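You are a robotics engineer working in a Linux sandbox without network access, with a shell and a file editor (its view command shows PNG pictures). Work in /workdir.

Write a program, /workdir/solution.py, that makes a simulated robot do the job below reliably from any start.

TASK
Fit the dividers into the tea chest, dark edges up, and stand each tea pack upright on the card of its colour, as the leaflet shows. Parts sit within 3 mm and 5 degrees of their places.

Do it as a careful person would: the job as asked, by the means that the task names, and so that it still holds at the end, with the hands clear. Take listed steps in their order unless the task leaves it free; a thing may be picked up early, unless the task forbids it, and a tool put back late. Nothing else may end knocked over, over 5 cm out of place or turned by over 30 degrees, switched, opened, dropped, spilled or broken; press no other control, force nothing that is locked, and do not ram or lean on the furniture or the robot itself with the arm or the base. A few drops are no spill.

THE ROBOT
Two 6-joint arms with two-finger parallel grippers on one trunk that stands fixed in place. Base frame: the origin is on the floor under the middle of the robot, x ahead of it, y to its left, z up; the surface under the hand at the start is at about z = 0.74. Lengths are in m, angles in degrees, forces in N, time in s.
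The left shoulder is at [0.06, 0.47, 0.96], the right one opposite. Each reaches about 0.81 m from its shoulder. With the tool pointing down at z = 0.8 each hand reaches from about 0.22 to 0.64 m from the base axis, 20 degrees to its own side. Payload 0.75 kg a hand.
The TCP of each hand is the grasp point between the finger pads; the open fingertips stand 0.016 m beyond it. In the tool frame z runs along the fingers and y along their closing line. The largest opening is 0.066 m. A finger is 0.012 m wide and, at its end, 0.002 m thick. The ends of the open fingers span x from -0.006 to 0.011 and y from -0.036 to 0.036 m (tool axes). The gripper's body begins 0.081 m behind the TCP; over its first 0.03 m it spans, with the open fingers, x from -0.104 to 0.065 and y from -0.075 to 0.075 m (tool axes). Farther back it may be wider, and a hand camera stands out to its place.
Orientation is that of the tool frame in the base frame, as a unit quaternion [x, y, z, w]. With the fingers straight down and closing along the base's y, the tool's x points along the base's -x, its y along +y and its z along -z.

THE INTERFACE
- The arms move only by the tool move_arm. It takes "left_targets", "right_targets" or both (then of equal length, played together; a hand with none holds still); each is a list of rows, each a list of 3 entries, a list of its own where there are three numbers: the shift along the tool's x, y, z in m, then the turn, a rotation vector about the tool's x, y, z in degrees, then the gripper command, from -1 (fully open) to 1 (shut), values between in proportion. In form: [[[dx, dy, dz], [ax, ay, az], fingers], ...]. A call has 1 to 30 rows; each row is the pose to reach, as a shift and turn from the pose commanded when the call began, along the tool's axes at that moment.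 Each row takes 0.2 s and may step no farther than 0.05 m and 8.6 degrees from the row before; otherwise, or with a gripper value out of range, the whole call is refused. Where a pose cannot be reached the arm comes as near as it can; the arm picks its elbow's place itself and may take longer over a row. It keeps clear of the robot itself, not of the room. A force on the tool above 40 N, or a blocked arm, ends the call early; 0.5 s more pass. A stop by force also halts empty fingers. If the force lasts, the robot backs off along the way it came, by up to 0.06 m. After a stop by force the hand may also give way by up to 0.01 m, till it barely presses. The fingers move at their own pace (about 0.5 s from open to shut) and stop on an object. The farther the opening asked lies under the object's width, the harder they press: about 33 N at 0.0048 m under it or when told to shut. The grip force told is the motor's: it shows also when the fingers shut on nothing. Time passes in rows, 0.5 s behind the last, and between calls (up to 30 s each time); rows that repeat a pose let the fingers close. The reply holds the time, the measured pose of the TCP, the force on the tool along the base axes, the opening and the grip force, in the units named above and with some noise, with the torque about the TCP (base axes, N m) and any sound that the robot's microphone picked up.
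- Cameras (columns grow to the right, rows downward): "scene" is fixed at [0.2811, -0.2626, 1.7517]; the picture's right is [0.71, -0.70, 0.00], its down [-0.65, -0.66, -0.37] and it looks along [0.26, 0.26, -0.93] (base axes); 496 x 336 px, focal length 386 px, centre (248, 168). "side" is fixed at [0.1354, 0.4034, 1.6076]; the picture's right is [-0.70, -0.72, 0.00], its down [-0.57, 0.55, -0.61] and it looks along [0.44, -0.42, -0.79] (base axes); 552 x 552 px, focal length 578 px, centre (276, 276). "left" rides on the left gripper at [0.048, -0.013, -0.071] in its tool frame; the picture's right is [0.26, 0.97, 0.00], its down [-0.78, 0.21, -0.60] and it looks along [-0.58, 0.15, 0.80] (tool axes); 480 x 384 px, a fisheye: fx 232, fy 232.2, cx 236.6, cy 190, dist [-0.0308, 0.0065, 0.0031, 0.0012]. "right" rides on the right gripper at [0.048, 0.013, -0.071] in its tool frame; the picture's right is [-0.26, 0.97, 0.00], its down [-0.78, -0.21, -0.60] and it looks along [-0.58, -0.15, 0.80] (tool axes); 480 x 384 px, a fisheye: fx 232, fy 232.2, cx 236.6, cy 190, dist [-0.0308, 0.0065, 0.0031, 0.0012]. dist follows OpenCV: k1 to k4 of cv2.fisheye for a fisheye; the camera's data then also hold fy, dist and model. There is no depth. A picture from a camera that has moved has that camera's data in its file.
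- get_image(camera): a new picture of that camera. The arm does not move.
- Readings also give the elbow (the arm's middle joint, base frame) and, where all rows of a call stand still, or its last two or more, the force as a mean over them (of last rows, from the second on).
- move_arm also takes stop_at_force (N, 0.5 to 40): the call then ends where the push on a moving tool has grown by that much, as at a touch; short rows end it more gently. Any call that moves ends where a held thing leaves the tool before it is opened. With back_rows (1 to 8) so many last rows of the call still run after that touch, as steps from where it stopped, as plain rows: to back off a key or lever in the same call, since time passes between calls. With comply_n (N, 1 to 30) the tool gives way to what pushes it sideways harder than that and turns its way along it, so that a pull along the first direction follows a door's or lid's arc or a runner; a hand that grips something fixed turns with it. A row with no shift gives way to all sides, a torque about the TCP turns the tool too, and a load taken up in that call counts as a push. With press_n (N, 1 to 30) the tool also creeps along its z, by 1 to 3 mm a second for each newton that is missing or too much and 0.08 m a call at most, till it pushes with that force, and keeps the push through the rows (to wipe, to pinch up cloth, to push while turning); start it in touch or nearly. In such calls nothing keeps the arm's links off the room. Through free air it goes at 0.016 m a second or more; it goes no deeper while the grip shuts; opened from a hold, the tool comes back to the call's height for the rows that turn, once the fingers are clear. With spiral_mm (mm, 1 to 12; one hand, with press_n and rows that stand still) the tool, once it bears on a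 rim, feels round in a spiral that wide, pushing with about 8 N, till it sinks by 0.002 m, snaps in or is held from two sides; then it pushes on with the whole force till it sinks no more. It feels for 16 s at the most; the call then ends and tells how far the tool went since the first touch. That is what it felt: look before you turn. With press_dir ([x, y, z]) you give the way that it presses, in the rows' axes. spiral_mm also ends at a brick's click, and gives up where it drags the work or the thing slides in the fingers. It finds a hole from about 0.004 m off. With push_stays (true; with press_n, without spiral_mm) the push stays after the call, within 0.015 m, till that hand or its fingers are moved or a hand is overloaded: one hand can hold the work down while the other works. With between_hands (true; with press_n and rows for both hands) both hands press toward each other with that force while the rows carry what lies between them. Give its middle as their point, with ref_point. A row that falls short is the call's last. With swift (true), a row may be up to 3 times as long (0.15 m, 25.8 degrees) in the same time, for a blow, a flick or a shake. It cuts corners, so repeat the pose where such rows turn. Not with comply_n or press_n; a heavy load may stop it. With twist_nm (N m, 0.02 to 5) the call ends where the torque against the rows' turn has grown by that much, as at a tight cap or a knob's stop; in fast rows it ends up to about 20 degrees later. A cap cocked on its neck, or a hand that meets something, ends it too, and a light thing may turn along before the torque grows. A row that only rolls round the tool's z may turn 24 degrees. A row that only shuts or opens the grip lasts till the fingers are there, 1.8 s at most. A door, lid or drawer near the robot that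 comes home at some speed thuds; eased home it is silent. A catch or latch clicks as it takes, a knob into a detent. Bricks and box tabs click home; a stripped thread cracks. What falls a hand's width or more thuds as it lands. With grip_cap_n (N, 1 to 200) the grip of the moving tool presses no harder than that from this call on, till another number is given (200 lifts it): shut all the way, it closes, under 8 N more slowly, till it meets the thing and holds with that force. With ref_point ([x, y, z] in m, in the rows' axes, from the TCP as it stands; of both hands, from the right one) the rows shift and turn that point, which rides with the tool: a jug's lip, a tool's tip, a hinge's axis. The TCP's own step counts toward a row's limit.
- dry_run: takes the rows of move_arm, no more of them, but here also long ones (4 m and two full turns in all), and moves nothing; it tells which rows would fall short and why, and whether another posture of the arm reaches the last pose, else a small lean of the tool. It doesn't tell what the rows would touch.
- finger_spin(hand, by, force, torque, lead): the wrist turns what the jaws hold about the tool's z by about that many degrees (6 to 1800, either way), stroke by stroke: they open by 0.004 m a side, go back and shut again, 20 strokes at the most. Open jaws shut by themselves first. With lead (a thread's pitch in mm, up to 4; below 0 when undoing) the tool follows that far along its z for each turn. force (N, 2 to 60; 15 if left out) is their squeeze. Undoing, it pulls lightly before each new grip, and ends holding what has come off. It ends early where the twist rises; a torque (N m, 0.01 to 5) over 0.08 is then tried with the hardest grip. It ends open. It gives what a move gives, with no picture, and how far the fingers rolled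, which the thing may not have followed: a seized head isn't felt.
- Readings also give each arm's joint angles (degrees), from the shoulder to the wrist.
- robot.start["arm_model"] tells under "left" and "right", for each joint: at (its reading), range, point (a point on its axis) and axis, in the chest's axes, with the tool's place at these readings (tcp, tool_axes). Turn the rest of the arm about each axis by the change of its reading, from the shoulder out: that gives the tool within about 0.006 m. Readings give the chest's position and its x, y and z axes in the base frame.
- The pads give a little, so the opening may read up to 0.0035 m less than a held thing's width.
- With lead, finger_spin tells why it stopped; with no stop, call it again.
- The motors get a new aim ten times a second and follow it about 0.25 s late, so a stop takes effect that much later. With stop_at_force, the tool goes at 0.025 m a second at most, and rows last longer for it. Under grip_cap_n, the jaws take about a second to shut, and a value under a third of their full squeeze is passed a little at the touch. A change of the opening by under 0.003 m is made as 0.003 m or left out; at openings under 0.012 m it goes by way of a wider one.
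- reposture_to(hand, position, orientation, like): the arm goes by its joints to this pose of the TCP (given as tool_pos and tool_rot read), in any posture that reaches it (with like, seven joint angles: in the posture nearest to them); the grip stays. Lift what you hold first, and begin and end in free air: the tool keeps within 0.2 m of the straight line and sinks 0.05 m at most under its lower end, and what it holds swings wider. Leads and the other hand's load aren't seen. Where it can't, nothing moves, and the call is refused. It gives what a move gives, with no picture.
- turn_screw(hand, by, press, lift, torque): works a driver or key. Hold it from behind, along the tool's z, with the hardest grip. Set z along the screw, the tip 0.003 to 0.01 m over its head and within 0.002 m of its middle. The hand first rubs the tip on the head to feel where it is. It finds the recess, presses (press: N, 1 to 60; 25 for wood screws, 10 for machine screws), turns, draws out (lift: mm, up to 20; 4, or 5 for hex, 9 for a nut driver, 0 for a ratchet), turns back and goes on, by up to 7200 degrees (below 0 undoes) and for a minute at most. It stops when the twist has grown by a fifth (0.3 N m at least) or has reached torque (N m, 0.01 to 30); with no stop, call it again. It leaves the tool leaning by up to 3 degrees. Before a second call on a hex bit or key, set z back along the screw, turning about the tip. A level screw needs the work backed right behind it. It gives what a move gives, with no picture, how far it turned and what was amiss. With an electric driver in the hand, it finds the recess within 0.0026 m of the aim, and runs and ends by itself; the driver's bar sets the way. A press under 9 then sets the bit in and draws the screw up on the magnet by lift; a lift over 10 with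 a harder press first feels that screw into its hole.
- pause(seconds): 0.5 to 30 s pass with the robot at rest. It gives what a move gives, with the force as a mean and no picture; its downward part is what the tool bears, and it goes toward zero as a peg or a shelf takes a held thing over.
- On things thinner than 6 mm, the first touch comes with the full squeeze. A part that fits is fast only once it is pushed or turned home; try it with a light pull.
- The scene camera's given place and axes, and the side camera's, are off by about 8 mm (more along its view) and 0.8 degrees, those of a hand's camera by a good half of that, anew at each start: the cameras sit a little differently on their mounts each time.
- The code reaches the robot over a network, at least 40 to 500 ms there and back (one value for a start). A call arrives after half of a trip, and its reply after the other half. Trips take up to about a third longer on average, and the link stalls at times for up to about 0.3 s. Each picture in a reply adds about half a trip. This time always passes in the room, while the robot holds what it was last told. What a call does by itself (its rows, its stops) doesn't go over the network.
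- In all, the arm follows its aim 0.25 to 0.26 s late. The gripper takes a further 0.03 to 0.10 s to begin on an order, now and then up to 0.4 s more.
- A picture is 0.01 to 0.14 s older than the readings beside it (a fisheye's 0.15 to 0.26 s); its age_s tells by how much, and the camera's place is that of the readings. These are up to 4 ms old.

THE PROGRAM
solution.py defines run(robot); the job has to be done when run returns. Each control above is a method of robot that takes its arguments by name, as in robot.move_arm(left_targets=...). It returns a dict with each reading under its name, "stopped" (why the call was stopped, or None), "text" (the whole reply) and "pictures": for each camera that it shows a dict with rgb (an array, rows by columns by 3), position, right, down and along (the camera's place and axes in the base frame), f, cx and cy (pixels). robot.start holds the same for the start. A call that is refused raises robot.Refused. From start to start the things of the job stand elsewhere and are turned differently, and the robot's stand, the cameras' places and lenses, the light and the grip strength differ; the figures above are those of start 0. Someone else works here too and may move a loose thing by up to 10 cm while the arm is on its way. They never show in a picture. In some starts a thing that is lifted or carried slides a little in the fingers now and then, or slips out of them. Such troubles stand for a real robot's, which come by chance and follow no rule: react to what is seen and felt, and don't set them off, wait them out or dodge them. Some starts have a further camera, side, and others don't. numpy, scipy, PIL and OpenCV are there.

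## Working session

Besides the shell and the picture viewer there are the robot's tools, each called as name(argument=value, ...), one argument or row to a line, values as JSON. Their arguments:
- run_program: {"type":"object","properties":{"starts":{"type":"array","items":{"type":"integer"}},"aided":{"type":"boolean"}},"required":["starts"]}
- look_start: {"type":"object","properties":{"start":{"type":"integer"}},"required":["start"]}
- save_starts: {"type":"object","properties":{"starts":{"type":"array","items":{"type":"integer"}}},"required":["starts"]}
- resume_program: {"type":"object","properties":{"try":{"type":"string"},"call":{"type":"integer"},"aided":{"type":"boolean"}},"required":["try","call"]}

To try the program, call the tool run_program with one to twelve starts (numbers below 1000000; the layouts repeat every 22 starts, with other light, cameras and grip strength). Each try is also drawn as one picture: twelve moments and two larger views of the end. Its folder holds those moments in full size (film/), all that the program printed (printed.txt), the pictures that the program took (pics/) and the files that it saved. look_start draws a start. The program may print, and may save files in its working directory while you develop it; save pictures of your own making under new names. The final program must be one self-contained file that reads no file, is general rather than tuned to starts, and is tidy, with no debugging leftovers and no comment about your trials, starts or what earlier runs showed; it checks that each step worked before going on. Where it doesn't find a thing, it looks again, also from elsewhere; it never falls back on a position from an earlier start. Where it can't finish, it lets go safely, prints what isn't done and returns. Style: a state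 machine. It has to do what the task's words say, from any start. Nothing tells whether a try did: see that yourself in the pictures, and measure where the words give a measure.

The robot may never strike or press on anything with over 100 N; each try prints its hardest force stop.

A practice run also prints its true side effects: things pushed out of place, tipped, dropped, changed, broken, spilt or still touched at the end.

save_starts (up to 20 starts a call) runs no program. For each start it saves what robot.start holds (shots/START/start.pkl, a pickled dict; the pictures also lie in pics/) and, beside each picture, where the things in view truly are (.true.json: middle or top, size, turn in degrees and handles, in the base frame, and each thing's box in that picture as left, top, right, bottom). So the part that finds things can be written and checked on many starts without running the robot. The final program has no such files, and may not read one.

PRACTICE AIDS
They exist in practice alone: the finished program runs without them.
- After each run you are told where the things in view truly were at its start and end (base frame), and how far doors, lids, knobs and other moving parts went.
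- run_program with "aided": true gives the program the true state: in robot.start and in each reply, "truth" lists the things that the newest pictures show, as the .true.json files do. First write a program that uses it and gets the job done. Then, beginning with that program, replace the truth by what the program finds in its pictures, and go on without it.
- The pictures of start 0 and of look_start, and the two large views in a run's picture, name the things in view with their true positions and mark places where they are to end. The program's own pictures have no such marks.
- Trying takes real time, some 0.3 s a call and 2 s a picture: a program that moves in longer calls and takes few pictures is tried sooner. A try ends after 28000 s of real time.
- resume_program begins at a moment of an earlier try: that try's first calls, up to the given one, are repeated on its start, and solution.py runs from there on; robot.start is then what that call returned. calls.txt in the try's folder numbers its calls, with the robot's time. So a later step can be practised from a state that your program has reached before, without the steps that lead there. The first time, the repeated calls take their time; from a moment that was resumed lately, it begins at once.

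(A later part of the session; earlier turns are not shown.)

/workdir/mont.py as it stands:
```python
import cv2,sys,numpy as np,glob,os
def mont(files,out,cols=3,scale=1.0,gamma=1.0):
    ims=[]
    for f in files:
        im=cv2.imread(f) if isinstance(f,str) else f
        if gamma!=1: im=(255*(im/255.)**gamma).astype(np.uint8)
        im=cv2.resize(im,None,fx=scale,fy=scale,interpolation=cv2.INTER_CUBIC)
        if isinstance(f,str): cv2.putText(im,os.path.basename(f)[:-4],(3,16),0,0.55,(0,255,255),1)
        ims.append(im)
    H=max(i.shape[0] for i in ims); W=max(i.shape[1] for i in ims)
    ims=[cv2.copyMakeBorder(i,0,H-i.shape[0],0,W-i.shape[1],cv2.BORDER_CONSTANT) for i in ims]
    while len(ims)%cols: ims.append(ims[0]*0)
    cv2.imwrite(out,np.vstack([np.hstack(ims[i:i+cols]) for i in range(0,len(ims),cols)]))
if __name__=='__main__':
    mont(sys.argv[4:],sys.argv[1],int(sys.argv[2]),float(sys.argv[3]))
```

```bash
cd /workdir && cat src/30_parts* src/40_arm*
```

```text
# ---------------------------------------------------------------- the parts (mm)

CHEST_X, CHEST_Y, CHEST_TOP = 86.0, 104.0, 60.0
WALL, LINING, LINING_TOP, FLOOR, FEET = 8.0, 3.8, 57.7, 11.5, 5.5
SLOT, PITCH, ROW = 9.3, 48.0, 39.0
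CARD_X, CARD_Y = 28.2, 16.2
LONG, SHORT, THICKNESS, DIVIDER_TOP, NOTCH = 191.0, 155.0, 8.0, 46.0, 9.0
PACK = np.array([65.0, 35.0, 82.0])
HOLDER_X, HOLDER_Y, HOLDER_FLOOR, HOLDER_TOP, RAIL = 109.7, 59.8, 6.0, 17.8, 11.6
HOLDER_SLOTS = (-90.0, -30.0, 30.0, 90.0)
TRAY_X, TRAY_Y, TRAY_FLOOR, TRAY_TOP = 167.5, 135.0, 4.0, 12.0
COMPARTMENTS = [(x, k * PITCH) for x in (ROW, -ROW) for k in (1.5, 0.5, -0.5, -1.5)]
COLOURS = [*HUES, "white", "black"]

FINGER_PARTS = (
    [(8.3, 0, 16), (-1.5, 0, 15), (8.3, 1.5, 16), (17, 4, -27), (17, 20.5, -27), (-17, 4, -27), (-17, 20.5, -27)],
    [(17, 4, -27), (-17, 4, -27), (19, 36, -30), (-18, 36, -30), (23, 42, -42), (-23, 42, -42),
     (25, 34, -62), (-30, 34, -62), (25, 6, -62), (-30, 6, -62)])


def finger_shape(opening):
    shape = Shape()
    for sign in (-1, 1):
        def corner(x, y, z):
            return x, sign * (opening / 2 + y), z
        shape.line(corner(7.0, -0.05, 14.8), corner(-0.7, -0.1, 14.7), (0, sign, -1), "finger", 1.5)
        shape.line(corner(-1.19, -0.1, 14.72), corner(-22.68, 5.96, -44.0), (0.2, sign, 0), "finger", 3.0)
        shape.line(corner(8.27, 1.34, 16.0), corner(16.67, 19.89, -26.0), (-1, 0, 0), "finger", 3.0)
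    return shape


def chest_shape(eye=None):
    shape = Shape()
    shape.box((-CHEST_X, -CHEST_Y, FEET), (CHEST_X, CHEST_Y, FLOOR))
    for angle in (0, 90, 180, 270):
        deep, wide, slots = (CHEST_Y, CHEST_X, [0]) if angle % 180 else (CHEST_X, CHEST_Y, [-PITCH, 0, PITCH])
        side, face = Shape(), deep - WALL - LINING
        top = LINING_TOP if angle % 180 else CHEST_TOP
        side.box((deep - WALL, -wide, FEET), (deep, wide, top))
        contour = FEET if eye is not None and carry(turn("z", -angle), eye)[0] > deep * MM else top
        side.line((deep, WALL - wide, contour), (deep, wide - WALL, contour), (-1, 0, 0), "dark")
        ends = [WALL + LINING - wide, *(y + s * SLOT / 2 for y in slots for s in (-1, 1)), wide - WALL - LINING]
        for start, end in zip(ends[::2], ends[1::2]):
            side.box((face, start, 0), (deep - WALL, end, LINING_TOP))
            side.rectangle(face, deep - WALL, start, end, LINING_TOP, "light", "xX")
        for y in slots:
            for sign in (-1, 1):
                edge = y + sign * SLOT / 2
                side.line((face, edge, FLOOR), (face, edge, LINING_TOP), (0, sign, 0), "light", 6.0)
                side.line((face, edge, LINING_TOP), (deep - WALL, edge, LINING_TOP), (0, sign, 0), "light")
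        shape.add(side, turn("z", angle))
    for x, y in COMPARTMENTS:
        shape.rectangle(x - CARD_X, x + CARD_X, y - CARD_Y, y + CARD_Y, FLOOR + 0.3, "card", spacing=6.0)
    return shape


def divider_shape(length, eye=None):
    """A divider standing dark edge up: the long one notched on top, a short one underneath."""
    shape, half, side = Shape(), length / 2, THICKNESS / 2
    notches = (-PITCH, 0, PITCH) if length == LONG else (0,)
    ends = [-half, *(x + s * NOTCH / 2 for x in notches for s in (-1, 1)), half]
    heights = (0, DIVIDER_TOP / 2) if length == LONG else (DIVIDER_TOP / 2, DIVIDER_TOP)
    shape.box((-half, -side, heights[0]), (half, side, heights[1]))
    for start, end in zip(ends[::2], ends[1::2]):
        shape.box((start, -side, 0), (end, side, DIVIDER_TOP))
        strip = start + 1, end - 1, 1 - side, side - 1, DIVIDER_TOP + 0.2, "strip"
        shape.rectangle(*strip, "yY", 2.5)
        shape.rectangle(*strip, "xX", 1.2)
    if eye is not None:
        near = np.copysign(side, eye[1])
        if abs(eye[1]) > (side + 4) * MM:
            shape.line((-half, near, 0), (half, near, 0), (0, 0, 1), "wood")
            for sign in (-1, 1):
                y = -near if sign * eye[0] > half * MM else near
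                shape.line((sign * half, y, 0), (sign * half, y, DIVIDER_TOP), (-sign, -np.sign(y), 0), "wood")
    return shape


def holder_shape(eye=None):
    shape = Shape()
    shape.box((-HOLDER_X, -HOLDER_Y, 0), (HOLDER_X, HOLDER_Y, HOLDER_FLOOR))
    shape.rectangle(-HOLDER_X, HOLDER_X, RAIL - HOLDER_Y, HOLDER_Y - RAIL, HOLDER_FLOOR, "light", "xX", 3.0)
    ends = [-HOLDER_X, *(x + s * RAIL / 2 for x in HOLDER_SLOTS for s in (-1, 1)), HOLDER_X]
    for sign in (-1, 1):
        for start, end in zip(ends[::2], ends[1::2]):
            inner, outer = sign * (HOLDER_Y - RAIL), sign * HOLDER_Y
            shape.box((start, inner, 0), (end, outer, HOLDER_TOP))
            shape.rectangle(start, end, inner, outer, HOLDER_TOP, "light", spacing=3.0)
    return shape


def tray_shape(eye=None):
    shape = Shape()
    shape.rectangle(-TRAY_X, TRAY_X, 25 - TRAY_Y, TRAY_Y - 25, TRAY_TOP - 1, "tray", "xX")
    shape.rectangle(25 - TRAY_X, TRAY_X - 25, -TRAY_Y, TRAY_Y, TRAY_TOP - 1, "tray", "yY")
    return shape


def pack_shape(colour, eye=None):
    shape = Shape()
    shape.box(PACK * (-0.5, -0.5, 0), PACK * (0.5, 0.5, 1), eye, colour, colour + " crease", 2.5)
    return shape


def patch(half_x, half_y, z, band=None, at=(0, 0)):
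    """Points that fill a level rectangle, or only a band along its border."""
    points = grid((-half_x, half_x, -half_y, half_y), z, 2.0).reshape(-1, 3)
    if band:
        points = points[(abs(points[:, 0]) > half_x - band) | (abs(points[:, 1]) > half_y - band)]
    return (points + (*at, 0)) * MM


def chest_layers():
    return [("brown", 0.8, patch(CHEST_X, CHEST_Y, CHEST_TOP, 12)),
            ("brown", -0.8, patch(CHEST_X + 14, CHEST_Y + 14, CHEST_TOP, 12)),
            ("cool", 1.0, patch(CHEST_X - 16, CHEST_Y - 16, FLOOR)),
            ("table", -0.5, patch(CHEST_X, CHEST_Y, FLOOR))]


def holder_layers():
    return [("wood", 0.5, patch(HOLDER_X, HOLDER_Y, HOLDER_TOP)),
            ("wood", 0.5, patch(HOLDER_X, HOLDER_Y, HOLDER_TOP, 12)),
            ("wood", -0.8, patch(HOLDER_X + 24, HOLDER_Y + 24, HOLDER_TOP, 20))]


def tray_layers():
    return [("table", -1.0, patch(TRAY_X, TRAY_Y, TRAY_TOP, 24)),
            ("brown", 0.5, patch(TRAY_X, TRAY_Y, TRAY_TOP, 24)),
            ("table", 0.5, patch(TRAY_X + 20, TRAY_Y + 20, TRAY_TOP, 18))]


def pack_layers(colour, size=PACK):
    half_x, half_y, height = size * (0.5, 0.5, 1)
    body = 0.0 if colour == "white" else 0.3
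    return [(colour, 1 - body, patch(half_x, half_y, height, 8)),
            (colour, body, patch(half_x, half_y, 0.3 * height)),
            (colour, -0.8, patch(half_x + 10, half_y + 10, height, 8))]


# ---------------------------------------------------------------- the arms

FULL_OPENING = 66.0
FINGERTIPS = offset(3.5, 0, 16)
DOWN = turn("y", 180)
JOINTS = [0, 1, 3, 4, 5, 6]


class Setback(Exception):
    """A step did not work out; the state machine decides how to go on."""


def leaning(degrees):
    """The tool with its fingertips at the origin, pointing down, its wrist tipped toward the camera's side (-x)."""
    return turn("y", -degrees) @ DOWN @ inverse(FINGERTIPS)


class Linkage:
    """Forward and inverse kinematics of one arm."""

    def __init__(self, start, side):
        model, base = start["arm_model"][side], np.array(start["chest position"])
        self.zero = np.array(model["at"])[JOINTS]
        self.limits = np.array(model["range"])[JOINTS]
        self.points = np.array(model["point"])[JOINTS] + base
        self.axes = unit(np.array(model["axis"])[JOINTS])
        self.tool = pose(orthonormal(model["tool_axes"]), model["tcp"] + base)
        self.shoulder, self.wrist = self.points[1], carry(inverse(self.tool), self.points[4])
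        self.span = np.linalg.norm(self.points[[1, 4]] - self.points[2], axis=1).sum()

    def forward(self, angles):
        frame, points, axes = np.eye(4), [], []
        rotations = Rotation.from_rotvec(self.axes * (angles - self.zero)[:, None], degrees=True).as_matrix()
        for point, axis, rotation in zip(self.points, self.axes, rotations):
            points.append(carry(frame, point))
            axes.append(frame[:3, :3] @ axis)
            frame = frame @ pose(rotation, point - rotation @ point)
        frame = frame @ self.tool
        return frame, np.radians(np.hstack([np.cross(axes, frame[:3, 3] - points), axes])).T

    def solve(self, target, angles):
        for _ in range(25):
            frame, jacobian = self.forward(angles)
            error = np.r_[target[:3, 3] - frame[:3, 3], to_vector(target @ inverse(frame))[3:]]
            if abs(error).max() < 1e-6:
                break
            step = np.linalg.solve(jacobian.T @ jacobian + 1e-9 * np.eye(6), jacobian.T @ error)
            angles = angles + step * min(1.0, 25.0 / abs(step).max())
        return angles

    def slack(self, target):
        """The degrees that the joints have to spare at a pose; below zero it is out of reach."""
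        spare = 250 * (0.99 - np.linalg.norm(carry(target, self.wrist) - self.shoulder) / self.span)
        if spare < 0:
            return spare - 20
        angles = self.solve(target, self.zero)
        return min(spare, *(angles - self.limits[:, 0]), *(self.limits[:, 1] - angles))


class Arm:
    """One arm with its gripper and camera; frame is the pose of its tool.

    The joints read off by a bias, which is found from pictures. Each joint also trails its command
    by a lag that depends on the way it last turned; the lags are learnt from the readings.
    """

    LEAST_TURN = np.array([0.03, 0.05, 0.08, 0.1, 0.12, 0.15])

    def __init__(self, robot, side):
        self.robot, self.side = robot, side
        self.sign = 1 if side == "left" else -1
        self.linkage = Linkage(robot.start, side)
        self.bias = np.zeros(6)
        self.lag = np.array([[0.2, 1.7, 0.9, 0.15, 0.2, 0.3], [-0.25, 0.25, 0.15, -0.15, -0.2, -0.3]])
        self.note(robot.start)
        self.command, self.opening = self.frame, FULL_OPENING
        self.told_mount = inverse(self.frame) @ View.told_place(robot.start["pictures"][side])
        self.mount, self.balance = self.told_mount, None

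    def read(self, reading, angles):
        self.angles = self.linkage.solve(reading, angles) + self.bias
        self.frame = self.linkage.forward(self.angles)[0]

    def note(self, reply):
        rotation = Rotation.from_quat(reply[f"{self.side}_tool_rot"]).as_matrix()
        self.read(pose(rotation, reply[f"{self.side}_tool_pos"]), np.array(reply[f"{self.side}_joint angles"])[JOINTS])
        self.width = reply[f"{self.side}_width"] / MM

    def send(self, commands, **options):
        fingers = float(np.clip(1 - 2 * self.opening / FULL_OPENING, -1, 1))
        for first in range(0, len(commands), 30):
            batch = commands[first:first + 30]
            steps = [to_vector(inverse(self.command) @ command) for command in batch]
            rows = [[step[:3].tolist(), np.degrees(step[3:]).tolist(), fingers] for step in steps]
            reply = self.robot.move_arm(**{f"{self.side}_targets": rows}, **options)
            self.note(reply)
            self.command = batch[-1]
            if reply["stopped"] or "out of reach" in reply["text"]:
                self.command = self.linkage.forward(self.angles - self.bias)[0]
                raise Setback(f"the {self.side} arm stopped: {reply['stopped'] or 'out of reach'}")

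    def move(self, *targets, pace=30.0, free=True):
        """Go through the targets in straight lines, at pace mm a row; free means that nothing is touched."""
        commands, start, angles, way = [self.command], self.frame, self.angles, np.zeros(6)
        for target in targets:
            if self.linkage.slack(target) < 0:
                raise Setback(f"the {self.side} arm does not reach {target[:3, 3].round(2)}")
            distance, angle = gap(start, target)
            count = int(max(distance / MM / pace, angle / min(7.0, pace / 3))) + 1
            for share in np.arange(1, count + 1) / count:
                following = self.linkage.solve(blend(start, target, share), angles)
                way = np.sign(following - angles) * (abs(following - angles) * count > self.LEAST_TURN)
                angles = following
                lag = self.lag.mean(0) + way * (self.lag[1] - self.lag[0]) / 2
                last, command = commands[-1], self.linkage.forward(angles - self.bias - lag)[0]
                parts = int(max(np.divide(gap(last, command), (0.048, 8.3)))) + 1
                commands += [blend(last, command, part / parts) for part in range(1, parts + 1)]
            start = target
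        self.send(commands[1:] + commands[-1:])
        if free:
            error = np.clip(self.angles - angles, -1, 1) * abs(way)
            self.lag += error * np.where(way * np.array([[-1], [1]]) > 0, 0.45, [0, 0.3, 0.3, 0, 0, 0])

    def miss(self, target, point=(0, 0, 0)):
        """How far (mm) a point of the tool frame is from where the target has it; height counts less."""
        return np.linalg.norm((carry(self.frame, point) - carry(target, point)) * (1, 1, 0.5)) / MM

    def settle(self, target, tolerance=1.0, point=(0, 0, 0), pace=10.0, tries=4):
        for _ in range(tries):
            if self.miss(target, point) > tolerance:
                self.move(target, pace=pace)

    def rise(self, millimetres, pace=15.0):
        self.move(offset(z=millimetres) @ self.frame, pace=pace)

    def grip(self, opening, force=None):
        self.opening = opening
        self.send([self.command] * 2, **({"grip_cap_n": force} if force else {}))

    def park(self):
        """Go to the side by the joints, which also makes the commanded pose known."""
        target, like = shift(0.22, self.sign * 0.62, 1.0) @ DOWN, np.zeros(7)
        like[JOINTS] = self.linkage.solve(target, self.angles)
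        self.note(self.robot.reposture_to(hand=self.side, position=target[:3, 3].tolist(), like=like.tolist(),
                                          orientation=Rotation.from_matrix(target[:3, :3]).as_quat().tolist()))
        self.command = target

    def picture(self):
        return self.robot.get_image(camera=self.side)["pictures"][self.side]

    def look(self):
        picture = self.picture()
        self.read(View.told_place(picture) @ inverse(self.told_mount), self.angles)
        view = View(picture, self.frame @ self.mount, self.balance)
        self.balance = view.balance
        for sign in (-1, 1):
            for part in FINGER_PARTS:
                view.cover(np.add(part, (0, self.width / 2, 0)) * (MM, sign * MM, MM), self.frame)
        return view

    def find_mount(self):
        """Find how the camera sits on the hand from the outline of the fingers."""
        frame, covariance, quality = np.eye(4), doubt((4, 4, 8), 0.45, self.told_mount), []
        for opening in (FULL_OPENING, 35.0):
            self.grip(opening)
            view = View(self.picture(), self.told_mount, np.ones(3))
            fit = Fit(view, lambda eye: finger_shape(self.width), frame, covariance)
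            frame, covariance = fit.frame, fit.covariance
            quality.append(fit.quality)
        self.mount, self.opening = inverse(frame) @ self.told_mount, FULL_OPENING
        return min(quality) > 0.66

    def find_bias(self, sightings):
        """Find the joints' bias from sightings (angles, pose in the tool frame) of one thing on the table."""
        def errors(values):
            thing = shift(*values[6:8], TABLE) @ turn("z", values[8])
            misses = [to_vector(seen @ inverse(thing) @ self.linkage.forward(angles + values[:6])[0])
                      for angles, seen in sightings]
            return np.r_[np.ravel(misses / np.repeat([0.5 * MM, np.radians(0.15)], 3)), values[:6] / 1.5]

        first = self.linkage.forward(sightings[0][0])[0] @ sightings[0][1]
        result = least_squares(errors, np.r_[np.zeros(6), first[:2, 3], heading(first)])
        if abs(result.fun).max() > 6:
            return False
        self.bias, self.angles = self.bias + result.x[:6], self.angles + result.x[:6]
        self.frame = self.linkage.forward(self.angles)[0]
        return True
```

```bash
cd /workdir && cat src/50_world* 
```

```text
# ---------------------------------------------------------------- what is where

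class Thing:
    """A thing and its pose. It moves along with its carrier: a hand, a tray, the holder or the chest."""

    def __init__(self, name, shape, layers=None, level=0.0):
        self.name, self.shape, self.layers = name, shape, layers
        self.level = TABLE + level * MM
        self.solid = shape(None)
        self.carrier, self.local = None, None

    @property
    def frame(self):
        return self.local if self.carrier is None else self.carrier.frame @ self.local

    @frame.setter
    def frame(self, frame):
        self.local = frame if self.carrier is None else inverse(self.carrier.frame) @ frame

    def ride(self, carrier):
        frame = self.frame
        self.carrier = carrier
        self.frame = frame

    def standing(self):
        return shift(*self.frame[:2, 3], self.level) @ turn("z", heading(self.frame))


class Divider(Thing):
    WIDTH, OPENING, RELEASE, FORCE, DEPTH = THICKNESS, 30.0, 18.0, 200, 18.0

    def __init__(self, length, seat):
        super().__init__("long divider" if length == LONG else "short divider", lambda eye: divider_shape(length, eye))
        self.length, self.seat = length, seat
        self.size = np.array([length, THICKNESS, DIVIDER_TOP])

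    def hold(self, lean):
        return offset(-PITCH / 2, 0, DIVIDER_TOP - self.DEPTH) @ leaning(lean)


class Pack(Thing):
    WIDTH, OPENING, RELEASE, FORCE, DEPTH = PACK[1], 54.0, 42.0, 10, 12.0

    def __init__(self, colour):
        super().__init__(f"{colour} pack", lambda eye: pack_shape(colour, eye), pack_layers(colour), TRAY_FLOOR)
        self.colour, self.seat, self.size = colour, None, PACK

    def hold(self, lean):
        return offset(0, 0, PACK[2] - self.DEPTH) @ leaning(lean)


def corners(half_x, half_y, height):
    return np.array([(x, y, z) for z in (0, height) for x in (-half_x, half_x) for y in (-half_y, half_y)]) * MM


class World:
    """The things of the job, and the ways to find them in pictures."""

    def __init__(self):
        self.chest = Thing("chest", chest_shape, chest_layers())
        self.holder = Thing("divider holder", holder_shape, holder_layers(), TRAY_FLOOR)
        self.divider_tray = Thing("divider tray", tray_shape, tray_layers())
        self.tea_tray = Thing("tea tray", tray_shape, tray_layers())
        self.dividers = [Divider(LONG, offset(z=FLOOR) @ turn("z", -90)),
                         *(Divider(SHORT, offset(0, y, FLOOR)) for y in (0, -PITCH, PITCH))]
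        self.packs = [Pack(colour) for colour in COLOURS]

    def survey(self, view):
        """Find everything roughly in a picture of the whole bench."""
        def find(thing, area, least, step):
            thing.frame, score = search(view, thing.layers, thing.level, area, range(-90, 90, step))
            if score < least:
                raise Setback(f"the {thing.name} was not found")

        find(self.chest, BENCH, 0.45, 3)
        view.cover(corners(CHEST_X, CHEST_Y, CHEST_TOP), self.chest.frame)
        find(self.holder, BENCH, 0.35, 3)
        find(self.divider_tray, around(self.holder.frame[:2, 3], 0.07), 0.0, 3)
        view.cover(corners(HOLDER_X, LONG / 2, HOLDER_FLOOR + DIVIDER_TOP), self.holder.frame)
        for pack in self.packs:
            find(pack, BENCH, 0.25, 10)
        find(self.tea_tray, around(np.median([pack.frame[:2, 3] for pack in self.packs], axis=0), 0.1), -1.0, 3)
        for divider, x in zip(self.dividers, HOLDER_SLOTS[::-1]):
            divider.carrier, divider.local = self.holder, offset(x, 0, HOLDER_FLOOR) @ turn("z", -90)

    def fit(self, view, thing, frame, covariance):
        def outline(eye):
            shape = thing.shape(eye)
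            for other in (self.chest, self.holder, *self.dividers, *self.packs):
                if other.carrier is thing:
                    shape.add(other.solid, other.local, edges=thing is self.holder)
                elif other is not thing and gap(frame, other.frame)[0] < 0.25:
                    shape.add(other.solid, inverse(frame) @ other.frame, edges=False)
            return shape

        return Fit(view, outline, frame, covariance)

    def locate(self, view, thing, rough=False):
        """Find a standing thing near its last place or, failing that, anywhere within 12 cm of it."""
        wide = doubt(12, 3) if rough else doubt((10, 10, 2), (0.6, 0.6, 8 if thing in self.packs else 3))
        start = thing.frame if rough else thing.standing()
        fits = [self.fit(view, thing, start, wide if rough else doubt(2, (0.5, 0.5, 1)))]
        if fits[0].quality < 0.75:
            fits.append(self.fit(view, thing, start, wide))
        if max(fit.quality for fit in fits) < 0.6:
            headings = heading(start) + np.arange(-90, 90, 6)
            found, _ = search(view, thing.layers, thing.level, around(start[:2, 3], 0.12), headings)
            fits.append(self.fit(view, thing, found, wide))
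        best = max(fits, key=lambda fit: fit.quality)
        if best.quality < 0.5:
            raise Setback(f"the {thing.name} is not to be seen")
        thing.frame = best.frame

    def locate_seated(self, view, part):
        """Find a part that stands in the holder or in the chest."""
        self.locate(view, part.carrier)
        fit = self.fit(view, part, part.frame, doubt((2, 1.5, 1.5), (2, 1, 1)))
        if fit.quality < 0.5:
            raise Setback(f"the {part.name} is not in its place in the {part.carrier.name}")
        part.frame = fit.frame

    def find(self, view, thing):
        (self.locate if thing.layers and thing.carrier is not self.chest else self.locate_seated)(view, thing)

    def locate_held(self, view, part):
        """Find how a part sits between the fingers, where it can slide and swing."""
        swing = np.degrees(np.arctan2(-part.local[2, 0], part.local[0, 0]))
        part.local = shift(part.local[0, 3], 0, part.local[2, 3]) @ turn("y", swing)
        tips = inverse(part.local) @ FINGERTIPS
        fits = [self.fit(view, part, part.frame, doubt((1.5, 0.3, 1.5), (0.4, 2, 0.4), tips))]
        if fits[0].quality < 0.8:
            fits.append(self.fit(view, part, part.frame, doubt((6, 0.5, 5), (1, 10, 1), tips)))
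        best = max(fits, key=lambda fit: fit.quality)
        if best.quality < 0.35:
            raise Setback(f"the {part.name} is not to be seen in the hand")
        part.frame = best.frame

    def read_cards(self, views):
        """Give each pack the compartment whose card has its colour; views are (view, pose of the chest)."""
        scores = np.zeros((len(COMPARTMENTS), len(self.packs)))
        for row, compartment in enumerate(COMPARTMENTS):
            card = Shape().add(self.chest.solid, np.eye(4), edges=False)
            card.points, colours = patch(CARD_X - 4, CARD_Y - 4, FLOOR, at=compartment), []
            for view, frame in views:
                pixels = view.pixels(card.points, frame)[None]
                shown = card.visible(carry(inverse(frame), view.place[:3, 3])) & (view.sample(view.free, pixels)[0] > 0)
                colours.extend(view.sample(view.rgb, pixels)[0, shown])
            if not colours:
                raise Setback("a card is not to be seen")
            scores[row] = [likeness([colours], pack.colour).mean() for pack in self.packs]
        self.packs = [self.packs[index] for index in linear_sum_assignment(-scores)[1]]
        for pack, compartment in zip(self.packs, COMPARTMENTS):
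            pack.seat = offset(*compartment, FLOOR)
```

```bash
cd /workdir && cat src/60_skills* src/90_job*
```

```text
# ---------------------------------------------------------------- handling

CLEAR = TABLE + 0.13
WORK_X = 0.325
SEAT_DEPTH = LINING_TOP - FLOOR


def best_hold(arm, frames, holds):
    """The first hold that is reached with ease at all the frames, or else the one with the most slack."""
    slacks = [min(7.0, *(arm.linkage.slack(frame @ hold) for frame in frames)) for hold in holds]
    return holds[int(np.argmax(slacks))], max(slacks)


def within_reach(arm, target):
    """The target, drawn toward the shoulder as far as needed."""
    for _ in range(40):
        if arm.linkage.slack(target) < 4:
            target = shift(*unit(arm.linkage.shoulder[:2] - target[:2, 3]) * 0.008) @ target
    return target


def travel(arm, target, height=CLEAR, pace=40.0):
    """Go to the target, crossing the bench with the tool at this height or above."""
    def lifted(frame):
        return within_reach(arm, shift(z=max(0.0, height - frame[2, 3])) @ frame)

    arm.move(lifted(arm.frame), lifted(target), target, pace=pace)


def grasp(world, arm, thing, hold, width, opening, force, heights):
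    """Come down on a thing from the heights (mm), looking at each of them, and shut the fingers on it."""
    arm.opening = opening
    travel(arm, within_reach(arm, offset(z=heights[0]) @ thing.frame @ hold))
    world.find(arm.look(), thing)
    for height, tolerance in ((heights[1], 3.0), (0, 2.0)):
        target = offset(z=height) @ thing.frame @ hold
        arm.settle(target, tolerance - 0.7)
        world.find(arm.look(), thing)
        if arm.miss(offset(z=height) @ thing.frame @ hold) > 15:
            raise Setback(f"the {thing.name} has moved")
        arm.settle(offset(z=height) @ thing.frame @ hold, tolerance)
    arm.grip(0.0, force)
    if abs(arm.width - width) > 4.5:
        raise Setback(f"the fingers missed the {thing.name}")


def release(arm, opening, rise):
    arm.move(arm.frame, free=False)
    arm.grip(opening)
    arm.rise(rise, pace=8.0)


def drag(world, arm, thing, hold, goal):
    """Slide a thing that is held by its wall to the goal."""
    target = goal @ inverse(thing.standing()) @ arm.frame
    aim = target
    for _ in range(3):
        if np.linalg.norm((target - arm.frame)[:2, 3]) > 5 * MM:
            arm.move(aim, pace=10.0, free=False)
            aim = shift(*np.clip((target - arm.frame)[:2, 3], -0.025, 0.025)) @ aim
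    thing.frame = shift(*(arm.frame - target)[:2, 3]) @ goal
    release(arm, 30.0, 70)
    world.locate(arm.look(), thing)


class Fitting:
    """A part in a hand on its way into its seat; poses are the part's, measured from that seat."""

    def __init__(self, world, arm, part):
        self.world, self.arm, self.part = world, arm, part

    def tool(self, place):
        return self.world.chest.frame @ self.part.seat @ place @ inverse(self.part.local)

    def place(self):
        return inverse(self.world.chest.frame @ self.part.seat) @ self.part.frame

    def look(self):
        if self.arm.width < self.part.WIDTH - 5:
            raise Setback(f"the {self.part.name} has slipped out")
        view = self.arm.look()
        self.world.locate_held(view, self.part)
        self.world.locate(view, self.world.chest)

    def settle(self, place, tolerance, point=(0, 0, 0)):
        self.arm.settle(self.tool(place), tolerance, carry(self.part.local, point), pace=6.0)

    def feel(self, *places, pace=2.0):
        self.arm.move(*map(self.tool, places), pace=pace, free=False)

    def stir(self, top, bottom, radius):
        """Go down in small circles, so that edges that meet slip past each other."""
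        angles = np.radians(np.arange(0, 720, 45))
        self.feel(*(offset(radius * np.cos(angle), radius * np.sin(angle), height)
                    for angle, height in zip(angles, np.linspace(top, bottom, len(angles)))), offset(z=bottom))


class DividerFitting(Fitting):
    """One lower corner goes into its slot first; then the divider swings down into the other."""

    ENTRY = SEAT_DEPTH - 10

    def cornered(self, x, y, z, lift, swing=0.0):
        """The near lower corner at x, y, z, the far one higher by lift and aside by swing (all in mm)."""
        half = self.part.length / 2
        pitch, yaw = np.degrees(np.arcsin(np.array([lift, swing]) / self.part.length))
        return offset(x - half, y, z) @ turn("z", yaw) @ turn("y", -pitch) @ offset(half)

    def ends(self):
        """How far the two lower corners are from their seats, in mm."""
        points = np.outer((-0.5, 0.5), (self.part.length * MM, 0, 0))
        return (carry(self.place(), points) - points) / MM

    def run(self):
        above = self.cornered(10, 0, SEAT_DEPTH + 20, 32)
        travel(self.arm, self.tool(above), CLEAR, pace=25.0)
        self.look()
        self.settle(above, 2.0)
        self.enter_near_slot()
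        self.enter_far_slot()
        self.push_home()

    def enter_near_slot(self):
        for reach in (1.5, 3.0, 4.5):
            self.settle(self.cornered(10, 0, self.ENTRY, 32), 1.0, (-self.part.length / 2 * MM, 0, 0))
            path = ((3, 0), (1, reach), (0, -reach), (-1, reach / 2), (-1, 0))
            self.feel(*(self.cornered(x, y, self.ENTRY, 32) for x, y in path))
            self.look()
            if self.ends()[0, 0] < 3.3 and abs(self.ends()[0, 1]) < 2:
                return
        raise Setback(f"the {self.part.name} does not enter its first slot")

    def enter_far_slot(self):
        for reach in (2.0, 3.5, 5.0):
            path = ((12, 0), (8, 0), (7, reach), (5, -reach), (4, reach / 2), (2, 0))
            self.feel(*(self.cornered(-1.5, 0, self.ENTRY, lift, swing) for lift, swing in path))
            self.look()
            if self.ends()[:, 2].max() < SEAT_DEPTH - 3:
                return
        raise Setback(f"the {self.part.name} does not enter its second slot")

    def push_home(self):
        self.feel(offset(z=self.ENTRY - 2), offset(z=14), pace=3.0)
        for radius in (0.0, 1.5, 2.5, 3.5):
            height = self.ends()[:, 2].mean()
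            if radius or height > 19:
                self.stir(height - 3, height - 10, max(radius, 1.5))
            if self.ends()[:, 2].mean() < 19:
                self.feel(offset(z=-4), pace=3.0)
            self.look()
            if self.ends()[:, 2].mean() < 1.5:
                return
        raise Setback(f"the {self.part.name} does not go home")


class PackFitting(Fitting):
    def run(self):
        travel(self.arm, within_reach(self.arm, self.tool(offset(-8, -8, PACK[2] + 14))), self.arm.frame[2, 3], pace=25.0)
        self.look()
        self.enter()
        self.centre()

    def enter(self):
        for _ in range(4):
            self.settle(offset(z=SEAT_DEPTH + 9), 1.5)
            self.look()
            self.settle(offset(z=SEAT_DEPTH + 7), 1.2)
            self.feel(offset(z=SEAT_DEPTH - 12), pace=4.0)
            if self.place()[2, 3] > (SEAT_DEPTH - 5) * MM:
                self.stir(SEAT_DEPTH - 3, SEAT_DEPTH - 12, 2.5)
            self.look()
            if self.place()[2, 3] < (SEAT_DEPTH - 5) * MM:
                return
        raise Setback(f"the {self.part.name} does not enter its compartment")

    def centre(self):
        self.feel(offset(z=6), pace=5.0)
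        for _ in range(4):
            self.settle(offset(z=4), 1.0)
            self.feel(offset(z=-2))
            self.look()
            if np.linalg.norm(self.place()[:3, 3]) < 1.8 * MM:
                return


# ---------------------------------------------------------------- the job

def clearance(chest, tray):
    """The gap (mm) between the chest and a tray at these poses."""
    border = carry(inverse(tray) @ chest, patch(CHEST_X + 1, CHEST_Y + 1, 0, 2))[:, :2] / MM
    beyond = abs(border) - (TRAY_X - 20, TRAY_Y - 20)
    return (np.linalg.norm(np.maximum(beyond, 0), axis=1) + np.minimum(beyond.max(1), 0)).min() - 20


class Job:
    """The state machine: each state does one step, checks it, and returns the next state."""

    def __init__(self, robot):
        self.robot, self.world = robot, World()
        self.left, self.right = Arm(robot, "left"), Arm(robot, "right")
        self.arm, self.part, self.homes = None, None, {}

    def run(self):
        state = self.survey
        while state is not None:
            try:
                state = state()
            except Setback as setback:
                print(setback)
                state = None

    def use(self, arm):
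        if self.arm not in (arm, None):
            self.arm.move(within_reach(self.arm, shift(z=max(0.0, CLEAR + 0.06 - self.arm.frame[2, 3])) @ self.arm.frame))
            self.arm.park()
        self.arm = arm
        return arm

    def view(self, thing, x, y, z, yaw, lean):
        """Look at a thing with the hand in use from this place near it; y and yaw count toward that arm's side."""
        arm = self.arm
        arm.opening = FULL_OPENING
        place = offset(x, arm.sign * y, z) @ turn("z", -arm.sign * yaw) @ leaning(lean)
        travel(arm, within_reach(arm, thing.standing() @ place))
        return arm.look()

    def survey(self):
        self.left.park()
        self.right.park()
        self.world.survey(View(self.robot.get_image(camera="scene")["pictures"]["scene"]))
        return self.calibrate

    def calibrate(self):
        world, views = self.world, []
        for arm in (self.right, self.left):
            travel(self.use(arm), shift(0.33, arm.sign * 0.25, 0.92) @ turn("z", -arm.sign * 60) @ DOWN)
            if not arm.find_mount():
                raise Setback(f"the {arm.side} fingers are not to be seen")
            sightings = []
            for place in ((-160, 20, 120, 0, 5), (-150, 180, 150, 55, 0), (-70, 70, 220, 40, 15), (-20, 120, 140, 90, 10)):
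                view = self.view(world.chest, *place)
                world.locate(view, world.chest, rough=True)
                sightings.append((arm.angles, inverse(arm.frame) @ world.chest.frame))
                views.append((view, world.chest.frame))
            if not arm.find_bias(sightings):
                raise Setback("the chest moved while it was measured")
            tray, things = (world.tea_tray, world.packs) if arm is self.right else (world.divider_tray, [world.holder])
            view = self.view(tray, -40, 0, 240, 0, 0)
            for thing in (*things, tray):
                try:
                    world.locate(view, thing)
                except Setback as setback:
                    print(setback)
        world.read_cards(views)
        return self.bring_tray

    def slide_tray(self, goal):
        arm, holder = self.use(self.left), self.world.holder
        grasp(self.world, arm, holder, self.rim, 4.0, 24.0, 200, (80, 20))
        drag(self.world, arm, holder, self.rim, goal)

    def bring_tray(self):
        world, long = self.world, self.world.dividers[0]
        tool = offset(z=70) @ long.frame @ long.hold(5)
        pull = (within_reach(self.left, tool) - tool)[:2, 3]
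        world.divider_tray.frame, world.holder.frame = world.divider_tray.standing(), world.holder.standing()
        world.divider_tray.ride(world.holder)
        if pull.any():
            self.rim = world.divider_tray.local @ offset(2 - TRAY_X, 0, TRAY_FLOOR + 1) @ turn("y", -8) @ turn("z", -90) @ leaning(0)
            self.homes[world.holder] = world.holder.standing()
            self.slide_tray(shift(*(pull + 0.02 * unit(pull))) @ world.holder.standing())
        return self.bring_chest

    def bring_chest(self):
        world, chest = self.world, self.world.chest

        def merit(frame):
            slack = min(self.left.linkage.slack(frame @ offset(-PITCH / 2, -PITCH, 40) @ leaning(20)),
                        self.right.linkage.slack(frame @ offset(ROW, 1.5 * PITCH, 140) @ leaning(25)))
            return slack + min(0, *(clearance(frame, tray.frame) - 15 for tray in (world.tea_tray, world.divider_tray)))

        self.homes[chest] = chest.standing()
        goal = max((shift(WORK_X, y, TABLE) @ turn("z", 3) for y in np.arange(-0.08, 0.08, 0.005)), key=merit)
        arm = self.use(self.left if chest.frame[1, 3] > 0 else self.right)
        wall = offset((WALL + LINING) / 2 - CHEST_X, arm.sign * 13, CHEST_TOP - 18) @ turn("y", -8) @ turn("z", -90 * arm.sign)
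        hold, _ = best_hold(arm, (chest.frame, goal), [wall @ leaning(lean) for lean in (5, 15, 25, 35)])
        grasp(world, arm, chest, hold, WALL + LINING, 34.0, 200, (70, 30))
        drag(world, arm, chest, hold, goal)
        return self.choose_part

    def choose_part(self):
        world = self.world
        self.part = next((part for part in world.dividers + world.packs if part.carrier is not world.chest), None)
        if self.part not in world.dividers and world.holder in self.homes:
            return self.return_tray
        return self.return_chest if self.part is None else self.pick_part

    def pick_part(self):
        world, part = self.world, self.part
        seat = world.chest.frame @ part.seat
        if part in world.dividers:
            arm, leans, lift = self.use(self.left), (5, 10, 15, 20, 25), 72
        else:
            arm, leans, lift = self.use(self.right), range(10, 46, 4), 110
            if (part.frame[:2, 3] - arm.linkage.shoulder[:2]) @ part.frame[:2, 0] < 0:
                part.frame = part.frame @ turn("z", 180)
        frames = [offset(z=height) @ frame for frame in (part.frame, seat) for height in (0, 55)]
        hold, _ = best_hold(arm, frames, [part.hold(lean) for lean in leans])
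        grasp(world, arm, part, hold, part.WIDTH, part.OPENING, part.FORCE, (part.DEPTH + 55, part.DEPTH + 12))
        part.ride(arm)
        arm.move(offset(z=25) @ arm.frame, within_reach(arm, offset(z=lift) @ arm.frame), pace=12.0)
        return self.fit_part

    def fit_part(self):
        world, arm, part = self.world, self.arm, self.part
        (DividerFitting if part in world.dividers else PackFitting)(world, arm, part).run()
        part.ride(world.chest)
        release(arm, part.RELEASE, 55)
        return self.check_part

    def check_part(self):
        self.arm.grip(FULL_OPENING)
        self.world.find(self.arm.look(), self.part)
        print(self.part.name, np.round(np.multiply(gap(self.part.local, self.part.seat), (1000, 1)), 1))
        return self.choose_part

    def return_tray(self):
        self.slide_tray(self.homes.pop(self.world.holder))
        return self.choose_part

    def return_chest(self):
        world, chest, home = self.world, self.world.chest, self.homes[self.world.chest]
        arm = self.use(self.left if home[1, 3] > 0 else self.right)
        push = offset(-CHEST_X - 5, 0, 45) @ leaning(20)
        world.locate(self.view(chest, -CHEST_X - 10, 0, 110, 0, 20), chest)
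        arm.settle(chest.frame @ offset(-8, 0, 25) @ push, 3)
        arm.move(chest.frame @ offset(-8) @ push, pace=8.0)
        arm.move(within_reach(arm, home @ offset(-CHEST_X - 5, 0, 45) @ leaning(35)), pace=8.0, free=False)
        arm.move(offset(-10) @ arm.frame, offset(-30, 0, 80) @ arm.frame, pace=10.0, free=False)
        self.use(None)


def run(robot):
    Job(robot).run()
```

```bash
cd /workdir && cat build.sh devtail.py ed.py trace.py tr.sh show.py replay.py; ls runs | tail -20
```

```text
#!/bin/bash
# build.sh final | build.sh dev [mainfile]
cd /workdir
if [ "$1" = final ]; then cat src/[1-9]*.py > solution.py; else cat src/[1-8]*.py ${2:-src/9*.py} devtail.py > solution.py; fi
python3 -c "import ast;ast.parse(open('solution.py').read())" && wc -l solution.py


# ---- development recorder
import pickle as _pickle, traceback as _tb
class _Rec:
    def __init__(s,r):
        s.r=r; s.start=r.start; s.Refused=r.Refused; s.log=[('start',{},s.slim(r.start))]
    def slim(s,rep):
        rep=dict(rep); rep['pictures']={k:{**d,'rgb':cv2.imencode('.png',d['rgb'])[1]} for k,d in rep.get('pictures',{}).items()}; return rep
    def __getattr__(s,name):
        def call(**kw):
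            try: rep=getattr(s.r,name)(**kw)
            except s.r.Refused as e:
                s.log.append((name,kw,str(e))); raise
            s.log.append((name,kw,s.slim(rep))); return rep
        return call
_run=run
def run(robot):
    global REC
    REC=_Rec(robot)
    try: _run(REC)
    finally: _pickle.dump(REC.log,open('log.pkl','wb'))
import glob
def rep(a,b,n=1):
    hits=[f for f in sorted(glob.glob('/workdir/src/*.py')) if a in open(f).read()]
    c=sum(open(f).read().count(a) for f in hits)
    assert c>=1 and (n is None or c==n),(c,a)
    for f in hits:
        s=open(f).read(); open(f,'w').write(s.replace(a,b))
def between(a,b,new):
    """replace from the start of a up to (not including) b"""
    hits=[f for f in sorted(glob.glob('/workdir/src/*.py')) if a in open(f).read()]; assert len(hits)==1,(hits,a)
    s=open(hits[0]).read(); assert s.count(a)==1,a; i=s.index(a); j=len(s) if b is None else s.index(b,i+1); open(hits[0],'w').write(s[:i]+new+s[j:])
"""trace.py RUN: replay a try, write runs/RUN/trace.txt and annotated pictures to /tmp/tr/RUN/NNNN.jpg"""
import sys,os,replay,lib,traceback
from lib import np,cv2,fmt
def trace(run,hook=None):
    ns,rob=replay.load(run); out=open(f'/workdir/runs/{run}/trace.txt','w') if os.access(f'/workdir/runs/{run}',os.W_OK) else open(f'/tmp/{run}.txt','w'); d=f'/tmp/tr/{run}'; os.makedirs(d,exist_ok=True)
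    def P(*a): print(f'{rob.i:4d}',*a,file=out)
    ns['print']=lambda *a:P('PRINT',*a); inv=ns['inverse']; st={'fit':None}
    def wrap(cls,name,before=None,after=None):
        if cls is None: f=ns[name]
        elif name in ns[cls].__dict__: f=getattr(ns[cls],name)
        else: return
        def g(*a,**k):
            if before: before(*a,**k)
            r=f(*a,**k)
            if after: after(r,*a,**k)
            return r
        g.__name__=name
        if cls is None: ns[name]=g
        else: setattr(ns[cls],name,g)
    def afit(f,w,view,thing,frame,cov,*a,**k):
        P(f'      fit {thing.name} q={f.quality:.2f} n={f.count} d=',fmt(inv(frame)@f.frame))
        if not hasattr(view,'fits'): view.fits={}; view.i=rob.i
        if thing not in view.fits or f.quality>=view.fits[thing].quality: view.fits[thing]=f
        im=lib.canvas(view,2,mask=False)
        for g in view.fits.values(): lib.drawfit(im,g)
        cv2.putText(im,f'{view.i} '+' '.join(f'{t.name[:6]} {g.quality:.2f}' for t,g in view.fits.items()),(5,25),0,0.8,(0,255,255),2)
        cv2.imwrite(f'{d}/{view.i:04d}.jpg',im,[1,92])
    wrap('World','fit',after=afit)
    def amove(r,arm,*t,**k):
        e=ns['to_vector'](arm.frame@inv(t[-1])); rep=rob.log[rob.i][2]; F=st['fit']; x=''
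        if F and F.part.carrier is arm: x='  at '+(str(F.ends().ravel().round(1)) if hasattr(F,'ends') else fmt(F.place()))
        P(f"   {'move' if k.get('free',True) else 'FEEL'} {arm.side[0]} {(t[-1][:3,3]*1e3).round(0)} err {((arm.frame-t[-1])[:3,3]*1e3).round(1)} {np.degrees(e[3:]).round(1)} w={arm.width:.1f} F={rep[arm.side+'_ft_force']}{x}")
    wrap('Arm','move',after=amove)
    def asend(r,arm,*a,**k):
        t=rob.log[rob.i][2]['text']
        for l in t.split('\n'):
            if not any(l.startswith(p) for p in('time','left_','right_','chest ','truth','left joints','right joints')) and l.strip() and l not in st: st[l]=1; P('TEXT',l[:200])
    wrap('Arm','send',after=asend)
    wrap('Arm','grip',after=lambda r,arm,*a:P('   grip',a,'w=%.1f'%arm.width))
    wrap('Arm','find_bias',after=lambda r,arm,*a:P('   bias',r,arm.bias))
    wrap('Arm','find_mount',after=lambda r,arm,*a:P('   mount',r,fmt(arm.mount@inv(arm.told_mount))))
    wrap('Fitting','__init__',after=lambda r,F,*a:st.update(fit=F))
    wrap('Fitting','look',after=lambda r,F,*a,**k:P('   SEEN',F.ends().ravel().round(1) if hasattr(F,'ends') else '',fmt(F.place())))
    for cls in('DividerFitting','PackFitting'):
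        for n,f in list(ns[cls].__dict__.items()):
            if callable(f) and n not in('cornered','ends'): wrap(cls,n,before=lambda *a,n=n,**k:P('  >',n))
    for n,f in list(ns['Job'].__dict__.items()):
        if callable(f) and f.__code__.co_argcount==1 and n!='run': wrap('Job',n,before=lambda j,n=n:P('STATE',n,j.part and j.part.name,'t=%.0f'%rob.time))
    if hook: hook(ns,rob,wrap,P)
    try: replay.play(ns,rob)
    except Exception: P(traceback.format_exc())
    out.close(); return out.name
if __name__=='__main__':
    for r in sys.argv[1:]: print(trace(r))
#!/bin/bash
# tr.sh RUN from to [grep]
f=/workdir/runs/$1/trace.txt; [ -f $f ] || f=/tmp/$1.txt; [ -f $f ] || f=$(cd /workdir; python3 trace.py $1)
awk -v a=$2 -v b=$3 '$1>=a && $1<=b || $1!~/^[0-9]+$/' $f | sed 's/  */ /g; s/\[ /[/g; s/ \]/]/g' | grep -E "${4:-.}" | cut -c1-160
"""show.py RUN cols scale i j k...: montage of annotated (or raw) pictures"""
import sys,os,cv2,pickle
from mont import mont
run=sys.argv[1]; L=None; ims=[]
for a in sys.argv[4:]:
    raw=a.endswith('r'); i=int(a.rstrip('r')); f=f'/tmp/tr/{run}/{i:04d}.jpg'
    if os.path.exists(f) and not raw: ims.append(cv2.imread(f)); continue
    L=L or pickle.load(open(f'/workdir/runs/{run}/log.pkl','rb'))
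    im=cv2.resize(cv2.imdecode(list(L[i][2]['pictures'].values())[0]['rgb'],1)[:,:,::-1],None,fx=2,fy=2,interpolation=cv2.INTER_CUBIC); cv2.putText(im,str(i),(5,25),0,0.8,(0,255,255),2); ims.append(im)
mont(ims,'/workdir/v/m.png',int(sys.argv[2]),float(sys.argv[3]))
"""Re-run a try's own program on its recorded replies, with hooks."""
import lib, glob, re
from lib import np
class Done(BaseException): pass
class Replay:
    class Refused(Exception): pass
    def __init__(s,run):
        s.log=lib.loadlog(run); s.start=s.log[0][2]; s.i=0; s.truth={}; s.time=0
    def __getattr__(s,name):
        def call(**kw):
            s.i+=1
            if s.i>=len(s.log): raise Done('end')
            n,k,rep=s.log[s.i]
            if n!=name: raise Done(f'diverged at {s.i}')
            if isinstance(rep,str): raise s.Refused(rep)
            s.time=rep.get('time',s.time)
            return rep
        return call
def load(run):
    f=glob.glob(f'/workdir/runs/{run}/solution.py')[0]; ns={'__name__':'sol'}
    exec(compile(open(f).read().split('# ---- development recorder')[0],f,'exec'),ns); return ns,Replay(run)
def play(ns,rob):
    try: ns['run'](rob)
    except Done as e: print('replay:',e)
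007_start13
007_start2
007_start3
007_start4
007_start5
007_start6
007_start7
007_start9
008_start0
009_start11
009_start2
009_start9
010_start11
011_start1
011_start11
012_start0
013_start5
014_start5
015_start5
016_start5
```

View /workdir/start0/pics/000_scene.png

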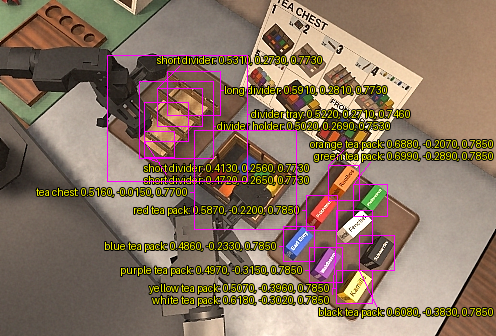

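```bash
cd /workdir && cat lib.py | head -80; ls runs/016_start5; ./tr.sh 016_start5 0 2000 "STATE|PRINT" | tail -50
```

```text
# dev: load the sources into one namespace
import glob as _g, pickle, sys, time, json
for _f in sorted(_g.glob('/workdir/src/[1-8]*.py')): exec(compile(open(_f).read(),_f,'exec'))
from mont import mont
np.set_printoptions(suppress=True,linewidth=200,precision=2)
def fmt(T):
    x=to_vector(T); return f"{(x[:3]*1000).round(1)} {np.degrees(x[3:]).round(2)}"
def canvas(view,scale=2,gamma=0.8,mask=True):
    im=(255*(np.clip(view.rgb[:,:,::-1],0,255)/255.)**gamma).astype(np.uint8)
    im=cv2.resize(im,None,fx=scale,fy=scale,interpolation=cv2.INTER_CUBIC)
    if mask:
        cs,_=cv2.findContours(cv2.resize(view.free,None,fx=scale,fy=scale,interpolation=cv2.INTER_NEAREST),cv2.RETR_LIST,cv2.CHAIN_APPROX_NONE); cv2.drawContours(im,cs,-1,(255,128,0),1)
    return im
def drawfit(im,fit,scale=2):
    if not hasattr(fit,'steps'): return im
    s=fit.steps; o,t=s.nearest(1.2)
    for p,ok in zip(s.spots,t>0.2): cv2.circle(im,tuple(np.round(((p+.5)*scale-.5)*16).astype(int)),int(10*scale),(0,255,0) if ok else (0,0,255),-1,cv2.LINE_AA,4)
    return im
def drawbox(im,view,T,size,scale=2,col=(0,255,0)):
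    x,y,z=np.array(size)*(.5,.5,1)*MM; c=np.array([(-x,-y,z),(x,-y,z),(x,y,z),(-x,y,z),(-x,-y,z)])
    P=np.vstack([np.linspace(a,b,10) for a,b in zip(c,c[1:])])
    cv2.polylines(im,[np.round(((view.pixels(P,T)+.5)*scale-.5)*16).astype(np.int32)],False,col,1,cv2.LINE_AA,4); return im
def tpose(t,z): return shift(*t['centre'][:2],z)@turn('z',t['yaw']+90)
def loadlog(run):
    L=pickle.load(open(_g.glob(f'/workdir/runs/{run}/log.pkl')[0],'rb'))
    for n,kw,rep in L:
        if isinstance(rep,dict):
            for d in rep['pictures'].values(): d['rgb']=cv2.imdecode(d['rgb'],1)
    return L
calls.txt
film
film.png
log.pkl
pics
printed.txt
solution.py
trace.txt
 0 STATE survey None t=0
 3 STATE calibrate None t=5
 35 STATE bring_tray None t=60
 47 STATE bring_chest None t=78
 63 STATE choose_part None t=104
 63 STATE pick_part long divider t=104
 73 STATE fit_part long divider t=122
 88 STATE check_part long divider t=150
 90 PRINT long divider [1.5 1.4]
 90 STATE choose_part long divider t=151
 90 STATE pick_part short divider t=151
 99 STATE fit_part short divider t=164
 112 STATE check_part short divider t=190
 114 PRINT short divider [1.1 0.7]
 114 STATE choose_part short divider t=192
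 114 STATE pick_part short divider t=192
 122 STATE fit_part short divider t=204
 140 STATE check_part short divider t=235
 142 PRINT short divider [2.4 2.]
 142 STATE choose_part short divider t=236
 142 STATE pick_part short divider t=236
 150 STATE fit_part short divider t=249
 164 STATE check_part short divider t=276
 166 PRINT short divider [1.1 1.2]
 166 STATE choose_part short divider t=277
 166 STATE return_tray black pack t=277
 179 STATE choose_part black pack t=296
 179 STATE pick_part black pack t=296
 189 STATE fit_part black pack t=312
 226 STATE check_part black pack t=357
 228 PRINT black pack [3.5 0.8]
 228 STATE choose_part black pack t=359
 228 STATE pick_part blue pack t=359
 238 STATE fit_part blue pack t=374
 257 STATE check_part blue pack t=398
 259 PRINT blue pack [2.6 0.4]
 259 STATE choose_part blue pack t=399
 259 STATE pick_part green pack t=399
 267 STATE fit_part green pack t=413
 282 STATE check_part green pack t=434
 284 PRINT green pack [2.1 0.6]
 284 STATE choose_part green pack t=435
 284 STATE pick_part yellow pack t=435
 293 STATE fit_part yellow pack t=450
 299 PRINT the chest is not to be seen
```

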